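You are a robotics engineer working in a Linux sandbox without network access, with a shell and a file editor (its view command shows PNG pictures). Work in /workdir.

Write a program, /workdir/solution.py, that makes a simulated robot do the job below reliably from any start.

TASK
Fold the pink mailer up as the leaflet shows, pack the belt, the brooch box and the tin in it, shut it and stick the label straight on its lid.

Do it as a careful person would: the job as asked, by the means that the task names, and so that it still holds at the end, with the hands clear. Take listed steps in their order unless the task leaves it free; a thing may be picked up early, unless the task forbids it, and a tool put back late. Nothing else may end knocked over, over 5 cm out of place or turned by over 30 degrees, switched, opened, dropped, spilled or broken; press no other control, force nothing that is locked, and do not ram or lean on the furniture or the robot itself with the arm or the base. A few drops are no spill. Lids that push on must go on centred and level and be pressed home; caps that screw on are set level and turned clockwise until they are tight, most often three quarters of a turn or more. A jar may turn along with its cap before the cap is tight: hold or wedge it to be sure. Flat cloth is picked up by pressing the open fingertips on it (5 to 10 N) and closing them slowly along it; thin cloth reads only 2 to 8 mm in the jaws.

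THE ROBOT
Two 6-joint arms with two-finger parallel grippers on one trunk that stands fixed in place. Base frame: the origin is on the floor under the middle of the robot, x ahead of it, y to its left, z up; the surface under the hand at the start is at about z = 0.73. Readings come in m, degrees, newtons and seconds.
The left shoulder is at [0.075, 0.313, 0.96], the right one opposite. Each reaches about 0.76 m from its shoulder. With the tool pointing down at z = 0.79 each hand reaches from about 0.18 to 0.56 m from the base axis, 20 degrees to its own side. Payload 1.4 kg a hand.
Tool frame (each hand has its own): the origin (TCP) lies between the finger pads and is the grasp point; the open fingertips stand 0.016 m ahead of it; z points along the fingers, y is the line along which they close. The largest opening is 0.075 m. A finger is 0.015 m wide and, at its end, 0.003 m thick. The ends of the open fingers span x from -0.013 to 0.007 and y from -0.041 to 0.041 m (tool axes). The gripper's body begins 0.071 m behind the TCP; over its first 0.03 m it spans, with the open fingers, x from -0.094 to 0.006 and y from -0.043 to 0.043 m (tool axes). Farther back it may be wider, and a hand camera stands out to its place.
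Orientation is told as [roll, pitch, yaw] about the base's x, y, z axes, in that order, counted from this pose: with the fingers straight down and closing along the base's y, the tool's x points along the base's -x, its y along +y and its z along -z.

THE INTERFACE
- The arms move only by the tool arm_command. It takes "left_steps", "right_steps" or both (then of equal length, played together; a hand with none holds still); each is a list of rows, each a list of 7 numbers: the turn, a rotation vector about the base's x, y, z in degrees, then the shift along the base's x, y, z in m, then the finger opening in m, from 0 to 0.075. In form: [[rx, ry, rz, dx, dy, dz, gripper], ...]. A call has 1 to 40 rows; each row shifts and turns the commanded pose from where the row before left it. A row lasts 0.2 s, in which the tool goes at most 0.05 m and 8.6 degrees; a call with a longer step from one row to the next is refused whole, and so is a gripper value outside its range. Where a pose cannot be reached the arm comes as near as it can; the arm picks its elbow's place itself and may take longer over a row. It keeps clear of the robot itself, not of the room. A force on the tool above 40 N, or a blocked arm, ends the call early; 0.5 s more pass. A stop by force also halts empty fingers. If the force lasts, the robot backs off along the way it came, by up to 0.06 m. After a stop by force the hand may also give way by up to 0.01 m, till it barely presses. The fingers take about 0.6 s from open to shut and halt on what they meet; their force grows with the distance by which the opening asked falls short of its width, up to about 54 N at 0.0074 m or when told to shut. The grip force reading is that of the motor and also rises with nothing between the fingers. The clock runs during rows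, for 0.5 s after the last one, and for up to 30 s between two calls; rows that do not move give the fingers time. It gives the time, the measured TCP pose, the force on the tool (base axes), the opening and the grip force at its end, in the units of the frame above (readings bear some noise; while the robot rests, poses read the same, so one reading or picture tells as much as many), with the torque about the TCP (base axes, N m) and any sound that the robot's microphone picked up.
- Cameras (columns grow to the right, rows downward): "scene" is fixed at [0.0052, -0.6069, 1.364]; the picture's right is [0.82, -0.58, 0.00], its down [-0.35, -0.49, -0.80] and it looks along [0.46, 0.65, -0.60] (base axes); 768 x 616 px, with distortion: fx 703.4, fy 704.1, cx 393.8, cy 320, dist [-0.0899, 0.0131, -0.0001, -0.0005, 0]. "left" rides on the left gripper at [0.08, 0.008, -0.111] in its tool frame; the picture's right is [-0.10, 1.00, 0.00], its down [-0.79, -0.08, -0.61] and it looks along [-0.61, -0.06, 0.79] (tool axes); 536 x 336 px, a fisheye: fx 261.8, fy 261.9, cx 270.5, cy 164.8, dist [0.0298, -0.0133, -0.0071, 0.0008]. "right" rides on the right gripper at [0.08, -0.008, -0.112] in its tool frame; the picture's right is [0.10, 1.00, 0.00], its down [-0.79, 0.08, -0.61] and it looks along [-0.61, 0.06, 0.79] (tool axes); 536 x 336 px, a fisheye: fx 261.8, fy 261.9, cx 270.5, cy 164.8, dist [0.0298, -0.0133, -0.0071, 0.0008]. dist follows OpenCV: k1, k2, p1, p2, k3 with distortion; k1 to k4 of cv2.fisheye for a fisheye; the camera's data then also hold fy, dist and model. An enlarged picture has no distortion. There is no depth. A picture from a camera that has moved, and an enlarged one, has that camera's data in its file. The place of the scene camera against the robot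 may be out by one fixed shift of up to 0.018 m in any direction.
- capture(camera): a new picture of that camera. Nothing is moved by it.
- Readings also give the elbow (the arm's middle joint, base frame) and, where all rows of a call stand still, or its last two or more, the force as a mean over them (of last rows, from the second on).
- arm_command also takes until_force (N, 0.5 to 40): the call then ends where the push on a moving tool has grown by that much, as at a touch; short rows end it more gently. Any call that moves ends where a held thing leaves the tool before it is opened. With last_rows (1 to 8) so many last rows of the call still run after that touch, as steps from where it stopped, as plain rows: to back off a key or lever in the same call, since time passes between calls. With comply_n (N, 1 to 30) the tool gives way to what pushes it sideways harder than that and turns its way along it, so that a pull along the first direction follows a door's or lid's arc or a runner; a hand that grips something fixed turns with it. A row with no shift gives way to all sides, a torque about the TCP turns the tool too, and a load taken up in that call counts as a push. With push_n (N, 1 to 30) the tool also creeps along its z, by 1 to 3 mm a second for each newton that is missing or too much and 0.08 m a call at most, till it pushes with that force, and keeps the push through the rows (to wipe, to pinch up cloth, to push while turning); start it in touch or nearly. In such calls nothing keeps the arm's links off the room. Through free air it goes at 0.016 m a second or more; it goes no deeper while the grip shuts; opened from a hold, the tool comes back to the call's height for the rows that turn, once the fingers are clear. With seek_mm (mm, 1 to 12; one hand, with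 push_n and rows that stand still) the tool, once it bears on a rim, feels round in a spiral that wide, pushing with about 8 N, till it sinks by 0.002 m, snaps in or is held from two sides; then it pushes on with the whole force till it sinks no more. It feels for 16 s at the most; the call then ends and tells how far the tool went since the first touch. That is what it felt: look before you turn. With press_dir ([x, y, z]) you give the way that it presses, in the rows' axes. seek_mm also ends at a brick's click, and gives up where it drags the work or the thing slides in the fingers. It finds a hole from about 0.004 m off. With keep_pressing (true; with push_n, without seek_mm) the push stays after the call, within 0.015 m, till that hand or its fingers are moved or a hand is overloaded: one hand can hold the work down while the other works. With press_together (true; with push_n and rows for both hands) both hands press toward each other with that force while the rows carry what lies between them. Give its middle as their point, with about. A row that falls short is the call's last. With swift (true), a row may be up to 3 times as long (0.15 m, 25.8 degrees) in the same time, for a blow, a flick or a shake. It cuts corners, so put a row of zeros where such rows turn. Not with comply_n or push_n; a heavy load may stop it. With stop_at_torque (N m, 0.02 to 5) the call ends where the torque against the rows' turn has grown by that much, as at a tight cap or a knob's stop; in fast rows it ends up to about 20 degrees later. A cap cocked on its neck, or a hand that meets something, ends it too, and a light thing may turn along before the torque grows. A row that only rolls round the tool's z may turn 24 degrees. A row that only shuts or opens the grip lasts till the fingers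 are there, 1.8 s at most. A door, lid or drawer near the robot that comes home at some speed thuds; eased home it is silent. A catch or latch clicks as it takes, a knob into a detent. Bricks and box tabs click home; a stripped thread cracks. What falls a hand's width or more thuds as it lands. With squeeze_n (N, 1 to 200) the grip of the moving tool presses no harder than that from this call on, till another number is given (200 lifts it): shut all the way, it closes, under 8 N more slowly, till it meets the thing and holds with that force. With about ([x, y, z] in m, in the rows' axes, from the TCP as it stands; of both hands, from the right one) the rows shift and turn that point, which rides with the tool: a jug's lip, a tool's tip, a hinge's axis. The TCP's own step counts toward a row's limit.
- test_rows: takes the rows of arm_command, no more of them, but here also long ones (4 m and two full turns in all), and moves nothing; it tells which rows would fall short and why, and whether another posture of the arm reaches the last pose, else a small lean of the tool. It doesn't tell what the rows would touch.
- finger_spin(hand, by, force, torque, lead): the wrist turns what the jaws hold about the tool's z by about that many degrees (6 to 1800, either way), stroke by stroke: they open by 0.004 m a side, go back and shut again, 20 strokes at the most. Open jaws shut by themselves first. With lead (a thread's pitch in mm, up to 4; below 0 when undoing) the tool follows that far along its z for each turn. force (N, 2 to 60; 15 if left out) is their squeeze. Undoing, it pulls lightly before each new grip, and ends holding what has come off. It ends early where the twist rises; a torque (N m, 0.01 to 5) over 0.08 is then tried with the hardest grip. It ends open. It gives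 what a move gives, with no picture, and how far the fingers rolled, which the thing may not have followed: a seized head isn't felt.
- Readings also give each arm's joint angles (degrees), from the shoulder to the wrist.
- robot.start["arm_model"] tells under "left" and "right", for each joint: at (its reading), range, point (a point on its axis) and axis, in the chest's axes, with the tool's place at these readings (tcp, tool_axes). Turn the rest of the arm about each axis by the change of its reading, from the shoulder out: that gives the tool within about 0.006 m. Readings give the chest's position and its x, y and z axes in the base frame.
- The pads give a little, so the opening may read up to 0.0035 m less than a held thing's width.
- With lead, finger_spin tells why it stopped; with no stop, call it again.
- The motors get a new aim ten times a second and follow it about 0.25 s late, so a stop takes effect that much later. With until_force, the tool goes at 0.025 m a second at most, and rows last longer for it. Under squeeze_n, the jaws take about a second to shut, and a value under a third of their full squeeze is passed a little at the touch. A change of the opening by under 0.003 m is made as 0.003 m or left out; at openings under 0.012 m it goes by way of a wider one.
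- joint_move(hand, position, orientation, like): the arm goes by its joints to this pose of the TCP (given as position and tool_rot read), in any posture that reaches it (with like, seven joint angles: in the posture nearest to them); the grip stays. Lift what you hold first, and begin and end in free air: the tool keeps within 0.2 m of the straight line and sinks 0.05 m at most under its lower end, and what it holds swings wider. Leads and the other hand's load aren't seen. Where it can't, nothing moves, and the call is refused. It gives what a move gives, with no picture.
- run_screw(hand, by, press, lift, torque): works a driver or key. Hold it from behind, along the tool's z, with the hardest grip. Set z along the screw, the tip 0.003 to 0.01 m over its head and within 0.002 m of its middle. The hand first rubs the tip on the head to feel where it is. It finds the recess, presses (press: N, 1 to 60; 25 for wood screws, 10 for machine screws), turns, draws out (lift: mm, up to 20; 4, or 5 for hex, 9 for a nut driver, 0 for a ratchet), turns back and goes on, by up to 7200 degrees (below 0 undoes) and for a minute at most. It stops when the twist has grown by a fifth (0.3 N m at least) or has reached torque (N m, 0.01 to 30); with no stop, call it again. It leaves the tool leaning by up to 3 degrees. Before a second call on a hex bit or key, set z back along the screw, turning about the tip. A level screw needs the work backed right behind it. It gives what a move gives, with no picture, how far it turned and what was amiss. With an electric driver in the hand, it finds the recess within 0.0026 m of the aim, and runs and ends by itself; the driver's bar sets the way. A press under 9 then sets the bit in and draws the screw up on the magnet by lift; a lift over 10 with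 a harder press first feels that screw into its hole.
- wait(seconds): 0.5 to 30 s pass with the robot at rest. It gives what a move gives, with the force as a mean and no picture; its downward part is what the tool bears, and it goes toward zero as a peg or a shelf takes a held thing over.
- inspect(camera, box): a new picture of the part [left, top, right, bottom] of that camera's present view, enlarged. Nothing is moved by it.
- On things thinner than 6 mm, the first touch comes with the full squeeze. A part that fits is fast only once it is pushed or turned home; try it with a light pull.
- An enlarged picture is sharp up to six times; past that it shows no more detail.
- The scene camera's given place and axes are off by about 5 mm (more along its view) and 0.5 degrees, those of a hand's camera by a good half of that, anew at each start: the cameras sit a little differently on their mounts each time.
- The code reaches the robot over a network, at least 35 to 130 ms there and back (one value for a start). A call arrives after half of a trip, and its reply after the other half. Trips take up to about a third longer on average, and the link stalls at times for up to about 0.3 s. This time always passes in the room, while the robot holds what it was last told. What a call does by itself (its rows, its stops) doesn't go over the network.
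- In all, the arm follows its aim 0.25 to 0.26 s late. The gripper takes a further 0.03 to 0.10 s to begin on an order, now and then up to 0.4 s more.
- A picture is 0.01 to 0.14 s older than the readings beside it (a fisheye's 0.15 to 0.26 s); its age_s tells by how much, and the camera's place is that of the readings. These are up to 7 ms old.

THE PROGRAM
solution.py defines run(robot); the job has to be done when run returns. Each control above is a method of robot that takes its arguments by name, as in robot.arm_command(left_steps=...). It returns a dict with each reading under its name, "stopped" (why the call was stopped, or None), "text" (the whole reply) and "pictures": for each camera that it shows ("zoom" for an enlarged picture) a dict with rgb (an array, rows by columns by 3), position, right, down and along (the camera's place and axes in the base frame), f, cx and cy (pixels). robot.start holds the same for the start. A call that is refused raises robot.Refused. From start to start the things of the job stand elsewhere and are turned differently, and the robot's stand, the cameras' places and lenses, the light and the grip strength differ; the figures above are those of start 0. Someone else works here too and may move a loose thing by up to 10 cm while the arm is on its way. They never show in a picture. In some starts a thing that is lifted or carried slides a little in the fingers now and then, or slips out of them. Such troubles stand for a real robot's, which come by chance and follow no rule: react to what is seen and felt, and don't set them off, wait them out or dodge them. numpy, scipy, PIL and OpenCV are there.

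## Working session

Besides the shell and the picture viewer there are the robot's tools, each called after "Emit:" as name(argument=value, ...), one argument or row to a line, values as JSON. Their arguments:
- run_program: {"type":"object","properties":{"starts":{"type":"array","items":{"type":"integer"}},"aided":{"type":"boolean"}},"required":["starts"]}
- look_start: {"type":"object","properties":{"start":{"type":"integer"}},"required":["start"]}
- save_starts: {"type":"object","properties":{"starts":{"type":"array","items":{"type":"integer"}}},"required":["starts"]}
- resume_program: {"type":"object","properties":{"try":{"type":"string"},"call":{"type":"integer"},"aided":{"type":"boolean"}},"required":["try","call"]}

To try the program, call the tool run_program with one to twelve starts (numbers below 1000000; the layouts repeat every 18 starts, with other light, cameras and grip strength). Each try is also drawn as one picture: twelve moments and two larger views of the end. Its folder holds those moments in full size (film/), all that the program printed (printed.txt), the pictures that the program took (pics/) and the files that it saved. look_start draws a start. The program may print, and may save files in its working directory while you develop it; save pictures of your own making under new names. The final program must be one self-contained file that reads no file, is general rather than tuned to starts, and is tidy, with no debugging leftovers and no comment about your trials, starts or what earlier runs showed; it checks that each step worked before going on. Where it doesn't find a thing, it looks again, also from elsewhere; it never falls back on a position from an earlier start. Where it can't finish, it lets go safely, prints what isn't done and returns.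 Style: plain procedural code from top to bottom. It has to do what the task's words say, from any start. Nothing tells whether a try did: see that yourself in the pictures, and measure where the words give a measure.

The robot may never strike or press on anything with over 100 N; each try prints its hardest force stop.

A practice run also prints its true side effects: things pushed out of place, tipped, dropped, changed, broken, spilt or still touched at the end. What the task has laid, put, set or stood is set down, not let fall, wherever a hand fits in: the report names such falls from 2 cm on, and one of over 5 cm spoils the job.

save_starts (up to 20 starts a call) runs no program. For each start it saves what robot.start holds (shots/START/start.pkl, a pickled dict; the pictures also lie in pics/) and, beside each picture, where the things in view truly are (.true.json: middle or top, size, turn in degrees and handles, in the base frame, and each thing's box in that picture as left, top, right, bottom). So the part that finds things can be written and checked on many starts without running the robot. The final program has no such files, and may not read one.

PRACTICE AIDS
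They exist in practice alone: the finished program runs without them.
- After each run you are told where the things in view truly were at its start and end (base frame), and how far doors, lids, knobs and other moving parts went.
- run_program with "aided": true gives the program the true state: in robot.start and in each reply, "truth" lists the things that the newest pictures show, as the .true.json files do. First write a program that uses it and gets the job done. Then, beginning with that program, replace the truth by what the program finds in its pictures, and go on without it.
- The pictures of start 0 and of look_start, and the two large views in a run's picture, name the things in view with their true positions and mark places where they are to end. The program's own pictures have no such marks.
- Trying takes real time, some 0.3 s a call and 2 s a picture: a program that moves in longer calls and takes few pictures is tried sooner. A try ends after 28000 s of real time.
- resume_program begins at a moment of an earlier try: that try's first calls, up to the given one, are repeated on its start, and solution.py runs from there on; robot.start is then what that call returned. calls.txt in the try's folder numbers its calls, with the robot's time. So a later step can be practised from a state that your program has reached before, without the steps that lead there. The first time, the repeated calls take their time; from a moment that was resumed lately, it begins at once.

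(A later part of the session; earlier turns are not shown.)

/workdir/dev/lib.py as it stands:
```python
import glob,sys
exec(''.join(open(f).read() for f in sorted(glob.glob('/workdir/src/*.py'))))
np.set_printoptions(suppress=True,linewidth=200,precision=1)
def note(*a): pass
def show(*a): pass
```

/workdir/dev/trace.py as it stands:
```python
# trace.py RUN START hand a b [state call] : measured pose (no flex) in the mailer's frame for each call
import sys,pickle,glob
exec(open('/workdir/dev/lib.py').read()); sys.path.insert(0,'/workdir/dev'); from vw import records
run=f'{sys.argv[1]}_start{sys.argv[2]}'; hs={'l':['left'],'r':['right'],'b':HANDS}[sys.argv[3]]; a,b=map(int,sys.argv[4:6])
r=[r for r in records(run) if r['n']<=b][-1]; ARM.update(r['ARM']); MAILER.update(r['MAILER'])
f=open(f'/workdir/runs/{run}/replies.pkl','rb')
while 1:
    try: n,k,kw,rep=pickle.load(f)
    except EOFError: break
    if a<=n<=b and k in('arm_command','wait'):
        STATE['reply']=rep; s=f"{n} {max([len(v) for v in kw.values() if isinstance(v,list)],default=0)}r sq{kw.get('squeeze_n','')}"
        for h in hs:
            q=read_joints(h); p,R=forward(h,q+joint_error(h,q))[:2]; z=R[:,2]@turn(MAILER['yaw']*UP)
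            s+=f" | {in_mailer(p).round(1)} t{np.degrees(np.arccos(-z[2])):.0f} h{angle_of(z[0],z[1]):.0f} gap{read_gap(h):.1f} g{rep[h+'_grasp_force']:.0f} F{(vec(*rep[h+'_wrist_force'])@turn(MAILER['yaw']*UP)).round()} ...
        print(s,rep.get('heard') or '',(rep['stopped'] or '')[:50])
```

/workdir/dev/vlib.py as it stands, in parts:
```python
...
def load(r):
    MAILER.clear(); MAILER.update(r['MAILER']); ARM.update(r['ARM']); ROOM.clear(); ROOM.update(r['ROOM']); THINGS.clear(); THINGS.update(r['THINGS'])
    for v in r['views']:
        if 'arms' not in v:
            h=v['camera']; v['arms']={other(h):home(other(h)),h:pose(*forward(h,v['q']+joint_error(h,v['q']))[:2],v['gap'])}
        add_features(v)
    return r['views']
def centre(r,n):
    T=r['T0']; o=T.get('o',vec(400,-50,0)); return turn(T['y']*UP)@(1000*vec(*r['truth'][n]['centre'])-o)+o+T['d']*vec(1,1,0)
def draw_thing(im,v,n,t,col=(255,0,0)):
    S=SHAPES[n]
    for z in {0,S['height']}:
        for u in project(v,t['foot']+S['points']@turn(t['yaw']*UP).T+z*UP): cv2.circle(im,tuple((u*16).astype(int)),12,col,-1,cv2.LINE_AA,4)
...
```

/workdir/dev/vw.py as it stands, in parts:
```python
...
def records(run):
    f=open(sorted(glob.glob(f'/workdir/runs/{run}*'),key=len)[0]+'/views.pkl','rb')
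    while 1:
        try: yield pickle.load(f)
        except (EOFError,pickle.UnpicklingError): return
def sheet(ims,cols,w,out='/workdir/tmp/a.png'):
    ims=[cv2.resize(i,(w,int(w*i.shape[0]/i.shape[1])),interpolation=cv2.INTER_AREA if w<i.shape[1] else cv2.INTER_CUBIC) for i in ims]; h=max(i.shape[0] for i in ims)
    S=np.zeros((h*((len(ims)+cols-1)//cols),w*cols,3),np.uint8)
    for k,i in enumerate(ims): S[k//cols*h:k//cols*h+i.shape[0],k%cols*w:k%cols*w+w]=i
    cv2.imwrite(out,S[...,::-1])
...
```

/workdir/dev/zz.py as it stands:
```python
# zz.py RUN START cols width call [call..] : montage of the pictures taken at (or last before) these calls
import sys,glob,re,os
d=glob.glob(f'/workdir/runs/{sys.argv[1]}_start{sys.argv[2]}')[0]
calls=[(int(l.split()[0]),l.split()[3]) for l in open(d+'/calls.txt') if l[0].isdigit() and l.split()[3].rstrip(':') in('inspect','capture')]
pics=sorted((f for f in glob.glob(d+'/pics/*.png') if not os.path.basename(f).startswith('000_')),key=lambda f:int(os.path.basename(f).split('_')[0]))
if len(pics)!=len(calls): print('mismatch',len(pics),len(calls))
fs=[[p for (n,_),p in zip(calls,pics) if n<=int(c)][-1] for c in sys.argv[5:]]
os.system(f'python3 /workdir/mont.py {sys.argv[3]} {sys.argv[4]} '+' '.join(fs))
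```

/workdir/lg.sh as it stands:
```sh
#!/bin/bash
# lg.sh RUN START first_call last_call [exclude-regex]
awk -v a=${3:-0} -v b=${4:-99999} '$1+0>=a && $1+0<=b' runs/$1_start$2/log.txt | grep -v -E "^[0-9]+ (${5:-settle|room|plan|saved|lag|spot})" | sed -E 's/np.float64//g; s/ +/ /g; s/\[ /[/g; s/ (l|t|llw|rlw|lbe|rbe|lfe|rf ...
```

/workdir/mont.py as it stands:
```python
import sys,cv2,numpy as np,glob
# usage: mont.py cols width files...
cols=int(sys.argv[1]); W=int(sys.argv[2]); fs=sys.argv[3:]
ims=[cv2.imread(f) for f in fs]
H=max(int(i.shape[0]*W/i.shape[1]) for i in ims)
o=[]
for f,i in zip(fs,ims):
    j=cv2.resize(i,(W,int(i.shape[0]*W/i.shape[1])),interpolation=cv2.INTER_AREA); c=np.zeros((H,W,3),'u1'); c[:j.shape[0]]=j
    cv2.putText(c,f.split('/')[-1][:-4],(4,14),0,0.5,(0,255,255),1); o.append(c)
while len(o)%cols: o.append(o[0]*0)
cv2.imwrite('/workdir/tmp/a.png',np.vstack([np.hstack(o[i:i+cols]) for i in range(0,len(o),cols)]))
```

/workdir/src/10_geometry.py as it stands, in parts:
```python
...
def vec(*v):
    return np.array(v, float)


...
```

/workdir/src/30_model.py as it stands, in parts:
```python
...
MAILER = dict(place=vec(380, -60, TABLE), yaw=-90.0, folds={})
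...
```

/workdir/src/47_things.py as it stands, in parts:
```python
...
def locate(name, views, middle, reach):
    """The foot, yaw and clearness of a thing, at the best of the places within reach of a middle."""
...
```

```bash
cd /workdir
for s in 0 15; do echo "## $s"; W=190 ./lg.sh 073 $s 200 9999 'settle|plan|saved|lag|calib|touch m|frame' | grep -A22 "do_packing" | sed -E 's/M\[[^]]*\] -?[0-9]+ t0.*//; s/belt\[[^]]*\] -?[0-9]+ t0//; s/tin\[[^]]*\] -?[0-9]+ t0//; s/ 7[0-9.]*\] /] /'; done
```

```text
## 0
1024 ===== 7 do_packing t=1202 real=982
1027 spot brooch box 1 [518.4 289.9] 27.8 0.6 off [-2.1 -0.2] 0
1027 room left 0.0
1040 spot brooch box 1 [514.1 289.9] 28.1 0.6 off [-6.5 -0.2] 1
1045 spot brooch box 1 [508.3 286.2] 27.5 0.4 off [-12.2 -4. ] -0
1050 grip 43.5 l aim [-284. 149.7 12. ] is [-285. 147.4 8.5] 
1053 TROUBLE the arms cannot make a move: left hand would fall short: row 14 (row 14: joint 4 at its end (1 is at the shoulder); short by 0.006 m and 1.0 degrees; another posture of the arm 
1056 spot brooch box 1 [496.7 294.7] 53.3 0.5 off [-4. 0.7] 1
1056 room left 0.0
1063 spot brooch box 1 [493.1 298.2] 53.3 0.4 off [-7.6 4.2] 1
1074 spot brooch box 1 [496.7 295.3] 52.8 0.4 off [-4. 1.3] 0
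1079 grip 49.4 l aim [-289.7 137.8 12. ] is [-289.7 136.2 9.9] 
1082 TROUBLE the arms cannot make a move: left hand would fall short: row 13 (row 13: joint 4 at its end (1 is at the shoulder); short by 0.005 m and 1.0 degrees; another posture of the arm 
1085 spot brooch box 1 [449.2 280.2] 113.6 0.4 off [-4.8 0.3] -1
1085 room left 0.0
1096 spot brooch box 1 [461.3 287.1] 114.9 0.4 off [7.3 7.1] 0
1101 spot brooch box 1 [463.4 286.7] 114.6 0.5 off [9.3 6.7] 0
1106 grip 49.7 l aim [-284. 104.9 12. ] is [-284.6 104. 12.8] 
1109 TROUBLE the arms cannot make a move: left hand would fall short: row 15 (row 15: joint 4 at its end (1 is at the shoulder); short by 0.005 m and 1.0 degrees; another posture of the arm 
1112 spot brooch box 1 [444.3 277.6] 118.4 0.4 off [-3.6 0.4] -0
1112 room left 0.0
1125 spot brooch box 1 [452.2 282.] 120.7 0.4 off [4.3 4.7] 2
1130 spot brooch box 1 [460.5 286.2] 119.9 0.4 off [12.6 9. ] 1
## 15
1221 ===== 7 do_packing t=1479 real=1135
1224 spot brooch box 1 [527.3 191.4] 177.8 0.5 off [0.6 1. ] -1
1224 room left 0.0
1237 spot brooch box 1 [521.4 192.1] 178.6 0.5 off [-5.3 1.7] -1
1242 spot brooch box 1 [515.1 190.] 0.8 0.3 off [-11.6 -0.4] 2
1247 grip 43.7 l aim [-220.8 148.5 12. ] is [-220.6 144.5 7. ] 
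1260 over 43.7 l aim [20. 19.2 94. ] is [22.3 18.1 94.7] 
1265 down l aim [20. 27.2 8. ] is [17.3 25.3] 
1265 brooch box[18. 38. 11.] 2 t1  
1274 brooch box[40. 40. 11.] 8 t0  
1279 spot brooch box 1 [409.4 -72.5] 6.9 0.3 off [-1.8 -1.5] -0
1279 room left inf
1279 TROUBLE there is no room for the left hand to work
1282 spot brooch box 1 [410.5 -72.] 7.2 0.2 off [-0.7 -0.9] -0
1282 room left inf
1282 TROUBLE there is no room for the left hand to work
1285 spot brooch box 1 [411.1 -71.1] 7.2 0.2 off [-0.1 -0.1] -0
1285 room left inf
1285 TROUBLE there is no room for the left hand to work
1288 spot brooch box 1 [409.9 -73.7] 7.2 0.3 off [-1.3 -2.6] -0
1288 room left inf
1288 TROUBLE there is no room for the left hand to work
1291 spot brooch box 1 [410.1 -73.3] 6.7 0.3 off [-1.1 -2.2] -1
```

```bash
cd /workdir && grep -h -B3 -A1 "STOP" runs/073_start{0,10}/log.txt | grep -v settle | cut -c1-150; W=190 ./lg.sh 073 10 200 9999 'settle|saved|calib|touch m|frame' | grep -A34 "do_left_flaps" | sed -E 's/ (low|row|liw|riw|lwt|rwt|lbe|rbe|lfe|rfe|fw)=[0-9]+//g'; cat > tmp/v.py <<'E'
exec(open('/workdir/dev/vlib.py').read())
ims=[]
for run,ns in(('073_start0',(1040,1045)),('073_start15',(1237,1242))):
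    for r in records(run):
        if r['n'] in ns and r['kind']=='thing':
            v=load(r)[0]; im=v['rgb'].copy(); im[v['behind arms']>0]//=2
            t=r['truth']['brooch box']; c=centre(r,'brooch box'); foot=vec(c[0],c[1],MAILER['place'][2]+6)
            draw_thing(im,v,'brooch box',dict(foot=foot,yaw=t['yaw']+r['T0']['y']),(0,255,0)); draw_thing(im,v,'brooch box',locate('brooch box',[v],foot,24)); ims.append(im[60:,100:440])
sheet(ims,4,400)
E
python3 tmp/v.py
```

```text
393 place 35.9 [363.3 -44.5 730.8] -113.4 0
393 room left 0.0
409 STOP stopped in row 16 (left hand): the arm was blocked (hand on something 
411 STOP stopped in row 17 (left hand): the arm was blocked (hand on something 
413 STOP stopped in row 17 (left hand): the arm was blocked (hand on something 
413 TROUBLE an arm was stopped: stopped in row 17 (left hand): the arm was blocked (hand on something outside); the commanded pose is now the measured
--
479 place 20.5 [350.7  -4.4 730.5] -107.0 0
479 room left 0.0
499 STOP stopped in row 16 (left hand): the arm was blocked; the commanded pose
501 STOP stopped in row 17 (left hand): the arm was blocked (hand on something 
503 STOP stopped in row 17 (left hand): the arm was blocked (hand on something 
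503 TROUBLE an arm was stopped: stopped in row 17 (left hand): the arm was blocked (hand on something outside); the commanded pose is now the measured
1329 ===== 8 do_left_flaps t=1584 real=1214
1329 room right 397.8
1345 pinched 2.3 r aim [63. 54.9 90.5] is [63.3 54.4 90. ] M[372 -2 732] -93 t0 bw=90
1359 LOOK 3 moved [-2. 0.9] 0.0 M[372 -1 732] -93 t0 bw=90
1359 plan left 16.3
1377 lag 3 r 45 extra 0.0 moved [1. -1. -0.] M[369 -3 732] -92 t0 bw=90 rlw=3 t=5
1379 lag 16 r 45 extra 0.3 moved [0. -1. -0.] M[368 -3 732] -91 t0 bw=90 rlw=4 t=5
1381 lag 14 r 46 extra 1.7 moved [-2. -1. -0.] M[366 -5 732] -90 t0 bw=90 rlw=6 t=5
1383 lag 14 r 46 extra 2.9 moved [-2. -1. -0.] M[366 -5 732] -89 t0 bw=90 rlw=6 t=5
1385 lag 27 r 46 extra 3.0 moved [-3. -1. -1.] M[366 -5 732] -89 t0 bw=90 rlw=5 t=5
1387 lag 41 r 46 extra 3.0 moved [-5. -1. -0.] M[366 -5 732] -89 t0 bw=90 rlw=5 t=5
1389 lag 54 r 43 extra 3.0 moved [-6. -1. -0.] M[366 -5 732] -89 t0 bw=90 rlw=4 t=5
1391 lag 72 r 29 extra 3.0 moved [-9. -1. -0.] M[365 -5 732] -89 t0 bw=90 rlw=4 t=5
1393 lag 105 r 19 extra 3.0 moved [-11. 1. 0.] M[365 -5 731] -89 t0 bw=91 rlw=3 t=5
1395 lag 168 r 9 extra 3.0 moved [-12. 1. 0.] M[364 -5 732] -88 t0 bw=91 rlw=4 t=5
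1397 lag -99 r 19 extra 3.0 moved [-15. 1. -0.] M[362 -6 731] -87 t0 bw=91 rlw=5 t=4
1399 tuck l aim [-30.8 3.4 146.8] is [-35.4 52.2 149.8] M[362 -6 731] -87 t0 bw=91 rlw=5 t=4
1413 LOOK 3 moved [-1.6 -7.1] 2.0 M[365 1 732] -91 t0 bw=91 l=-2
1442 LOOK 6 moved [-0. 1.] -1.0 M[366 1 731] -92 t0
1442 room right 397.8
1458 pinched 2.3 r aim [63. 54.1 90.5] is [61.9 54.8 90.2] M[368 3 731] -92 t0 bw=90 rlw=2
1472 LOOK 3 moved [-2.1 1.9] 0.0 M[368 3 732] -92 t0 bw=90
1472 plan left 7.1
1488 lag 1 r 44 extra 0.0 moved [2. -1. -0.] M[366 2 732] -91 t0 bw=90 rlw=3 t=5
1490 lag 15 r 44 extra 0.1 moved [1. -1. -0.] M[366 2 732] -91 t0 bw=90 rlw=3 t=5
1492 lag 15 r 44 extra 1.3 moved [1. -1. -0.] M[365 2 732] -90 t0 bw=90 rlw=4 t=5
1494 lag 13 r 45 extra 2.5 moved [-0. -1. -0.] M[364 1 732] -89 t0 bw=90 rlw=5 t=5
1496 lag 27 r 45 extra 3.0 moved [-2. -1. -0.] M[364 1 732] -89 t0 bw=90 rlw=4 t=5
1498 lag 40 r 44 extra 3.0 moved [-2. -1. -0.] M[364 1 732] -89 t0 bw=90 rlw=4 t=6
1500 lag 54 r 41 extra 3.0 moved [-3. -1. 0.] M[364 1 732] -89 t0 bw=90 rlw=4 t=6
1502 lag 70 r 33 extra 3.0 moved [-5. -1. -0.] M[364 1 732] -89 t0 bw=90 rlw=3 t=5
1504 lag 99 r 23 extra 3.0 moved [-8. 1. 0.] M[364 1 732] -89 t0 bw=91 rlw=3 t=5
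1506 lag 132 r 19 extra 3.0 moved [-9. 1. -1.] M[364 1 731] -89 t0 bw=91 rlw=2 t=5
1508 lag 176 r 18 extra 3.0 moved [-10. 0. -0.] M[364 1 731] -89 t0 bw=91 rlw=2 t=4
1510 tuck l aim [-30.4 4.1 145.8] is [-22. 59.4 174.5] M[364 1 731] -89 t0 bw=91 rlw=2 t=4
```

View /workdir/tmp/a.png

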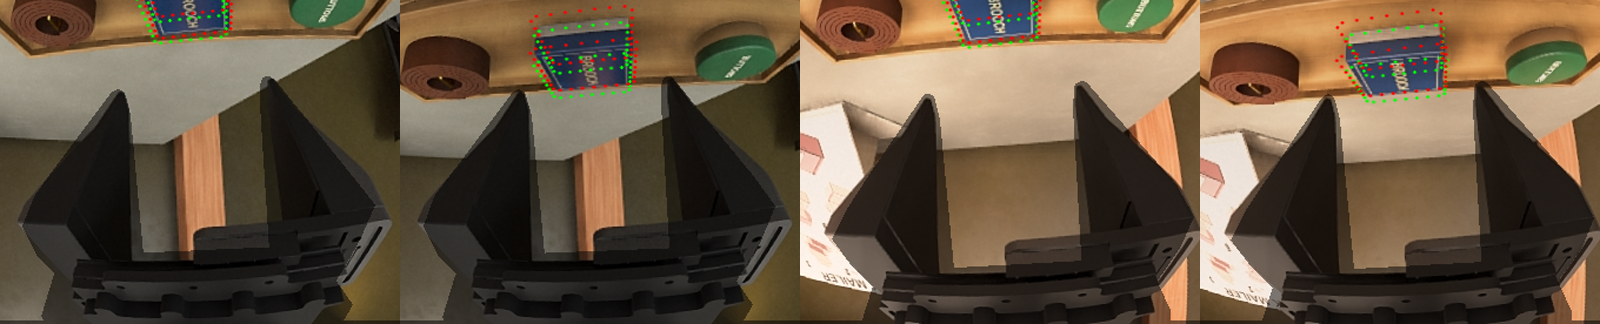

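```bash
cd /workdir && python3 dev/trace.py 073 10 b 1372 1390 | cut -c1-200; n=$(grep "do_left_flaps" runs/073_start13/log.txt | cut -d' ' -f1); W=110 ./lg.sh 073 13 $n $((n+75)) 'settle|saved' | sed -E 's/M\[.*//' | head -12; python3 dev/trace.py 073 13 b $((n+42)) $((n+56)) | cut -c1-200;  python3 dev/zz.py 073 10 2 600 1359 1399
```

```text
1373 1r sq | [-31.6  77.8 213.9] t45 h0 gap0.0 g46 F[ 0. -0. -1.] | [65.1 53.7 88.4] t51 h-179 gap2.3 g59 F[ 1. -1. 11.]  
1375 2r sq | [-32.3  65.7 210.6] t45 h-0 gap0.0 g45 F[-0.  4.  0.] | [65.1 53.7 88.4] t51 h-179 gap2.3 g59 F[ 1. -1. 11.]  
1377 3r sq | [-31.4  54.  210.2] t45 h-1 gap0.0 g45 F[1. 8. 2.] | [66.8 55.5 88.5] t51 h-180 gap2.3 g59 F[ 1. -2. 11.]  
1379 2r sq | [-31.   52.4 209.6] t45 h2 gap0.0 g46 F[-3.  4.  3.] | [66.6 55.4 88.3] t51 h-180 gap2.3 g58 F[ 2. -5. 12.]  
1381 1r sq | [-31.2  47.5 210.3] t45 h2 gap0.0 g45 F[-1. 13.  5.] | [66.8 55.2 88.3] t51 h-179 gap2.7 g58 F[ 2. -9. 12.]  
1383 1r sq | [-31.   46.6 210.2] t45 h2 gap0.0 g44 F[ 0. 12.  4.] | [66.8 55.4 88.2] t51 h-179 gap2.7 g59 F[  2. -11.  11.]  
1385 2r sq | [-31.1  45.4 208.9] t46 h4 gap0.0 g45 F[-2.  8.  7.] | [66.5 55.  88.2] t51 h-179 gap2.7 g59 F[ 3. -9. 12.]  
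1387 2r sq | [-31.4  44.9 208. ] t46 h7 gap0.0 g45 F[-2. 10. 11.] | [66.3 54.7 88.4] t51 h-179 gap2.7 g59 F[ 3. -5. 11.]  
1389 2r sq | [-30.9  45.2 205.8] t47 h9 gap0.0 g46 F[-2.  8. 13.] | [66.2 54.1 88.3] t51 h-179 gap2.3 g59 F[ 3. -6. 12.]  
1316 LOOK 6 moved [5. 7.] -1.0 
1316 ===== 8 do_left_flaps t=1650 real=1212
1316 room right 0.0
1336 pinched 2.3 r aim [63. 54.8 90.5] is [63. 55.2 89.7] 
1350 LOOK 3 moved [-2. 2.] -1.0 
1350 plan left 15.1
1366 lag -18 r 48 extra 0.0 moved [3. -1. -1.] 
1368 lag -11 r 48 extra -0.7 moved [4. -1. -1.] 
1370 lag -6 r 45 extra -0.7 moved [2. -1. -0.] 
1372 lag -10 r 48 extra -0.7 moved [1. -1. -0.] 
1374 lag -5 r 46 extra -0.7 moved [0. -1. -0.] 
1376 lag 7 r 41 extra -0.7 moved [-2. -1. -0.] 
1358 1r sq | [-30.9  76.3 209.1] t45 h-1 gap0.0 g44 F[-0. -1.  0.] | [63.8 54.  86.7] t51 h-179 gap2.3 g57 F[-1. -0. 10.]  
1360 1r sq | [-30.2  76.  209.5] t45 h-1 gap0.0 g44 F[-0. -1. -0.] | [63.8 54.  86.7] t51 h-179 gap2.3 g57 F[-1.  0. 10.]  
1362 1r sq | [-30.1  76.7 211.5] t45 h-1 gap0.0 g44 F[-0. -2. -1.] | [63.8 54.  86.7] t51 h-179 gap2.3 g57 F[ 1. -0. 11.]  
1364 2r sq | [-29.7  64.  211.5] t45 h-1 gap0.0 g43 F[0. 9. 1.] | [63.8 54.  86.7] t51 h-179 gap2.3 g57 F[ 1. -0. 10.]  
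1366 3r sq | [-30.2  40.  208.6] t45 h-5 gap0.0 g44 F[0. 6. 1.] | [65.7 56.  86.4] t51 h-179 gap2.3 g57 F[-0. -5. 11.]  
1368 2r sq | [-30.2  34.7 206.1] t45 h-4 gap0.0 g44 F[1. 7. 3.] | [65.3 56.  86.4] t51 h-179 gap2.7 g57 F[ 1. -5. 11.]  
1370 2r sq | [-31.3  28.8 199.1] t44 h-3 gap0.0 g44 F[1. 5. 3.] | [65.1 55.1 86.5] t51 h-179 gap2.7 g57 F[-0. -4. 10.]  
1372 2r sq | [-32.4  16.9 190. ] t44 h-3 gap0.0 g44 F[-0.  3.  2.] | [64.9 55.  86.5] t51 h-179 gap2.3 g57 F[ 2. -2. 11.]  
```

View /workdir/tmp/a.png

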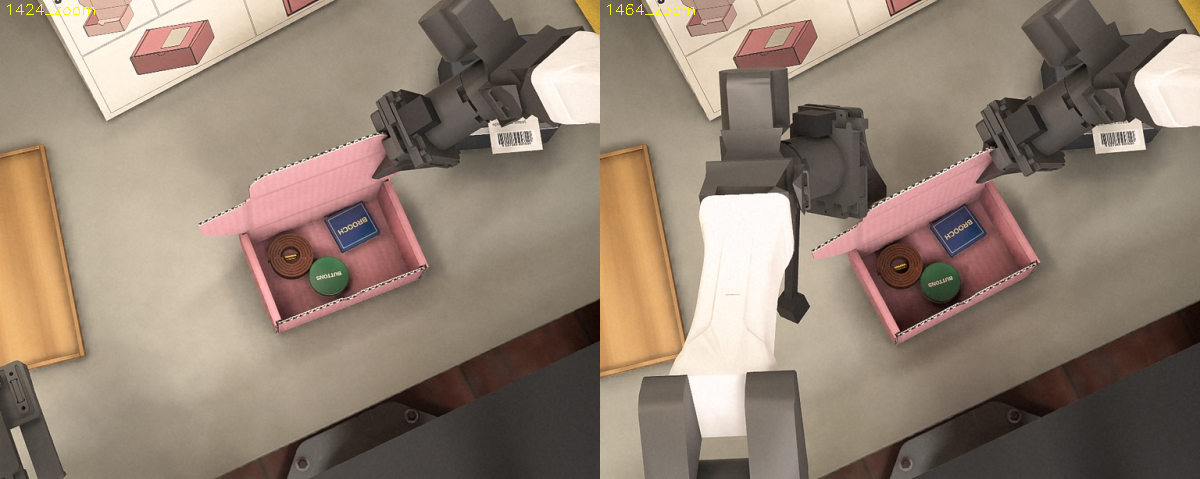

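```bash
cd /workdir; wc -l src/*.py dev/*.py; cat build.sh
```

```text
   155 src/10_geometry.py
   200 src/20_motion.py
   353 src/30_model.py
   254 src/40_vision.py
    45 src/45_look.py
   140 src/47_things.py
    89 src/50_start.py
   191 src/60_moves.py
   161 src/70_place.py
   322 src/75_fold.py
   314 src/80_pack.py
    87 src/99_run.py
    11 dev/brief.py
    17 dev/cal.py
    24 dev/cal2.py
    45 dev/devlib.py
    65 dev/dry.py
     6 dev/ed.py
    41 dev/explain.py
    11 dev/fr.py
     7 dev/grip.py
    19 dev/guardfit.py
    22 dev/guardfit2.py
    13 dev/lag.py
    21 dev/lay.py
    11 dev/layouts.py
    17 dev/ld.py
     5 dev/lib.py
    17 dev/rect.py
    10 dev/rep.py
    12 dev/rows.py
    35 dev/s_back.py
    27 dev/s_blade.py
    21 dev/s_pry.py
    31 dev/stiff.py
    32 dev/t_ba.py
    14 dev/t_search.py
     9 dev/tips.py
    15 dev/trace.py
    13 dev/trk.py
    25 dev/vlib.py
    17 dev/vw.py
     8 dev/zz.py
  2932 total
#!/bin/bash
# build.sh [run call]   (STOP=n: stop before step n; EXP="files" are appended)
cd /workdir
if [ -n "$1" ]; then R="('$(ls -d /workdir/runs/$1*|head -1)',$2)"; else R=None; fi
(cat src/*.py dev/devlib.py $EXP; echo; echo "RESUME=$R; STOP=${STOP-99}"; cat devwrap.py) > solution.py
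```

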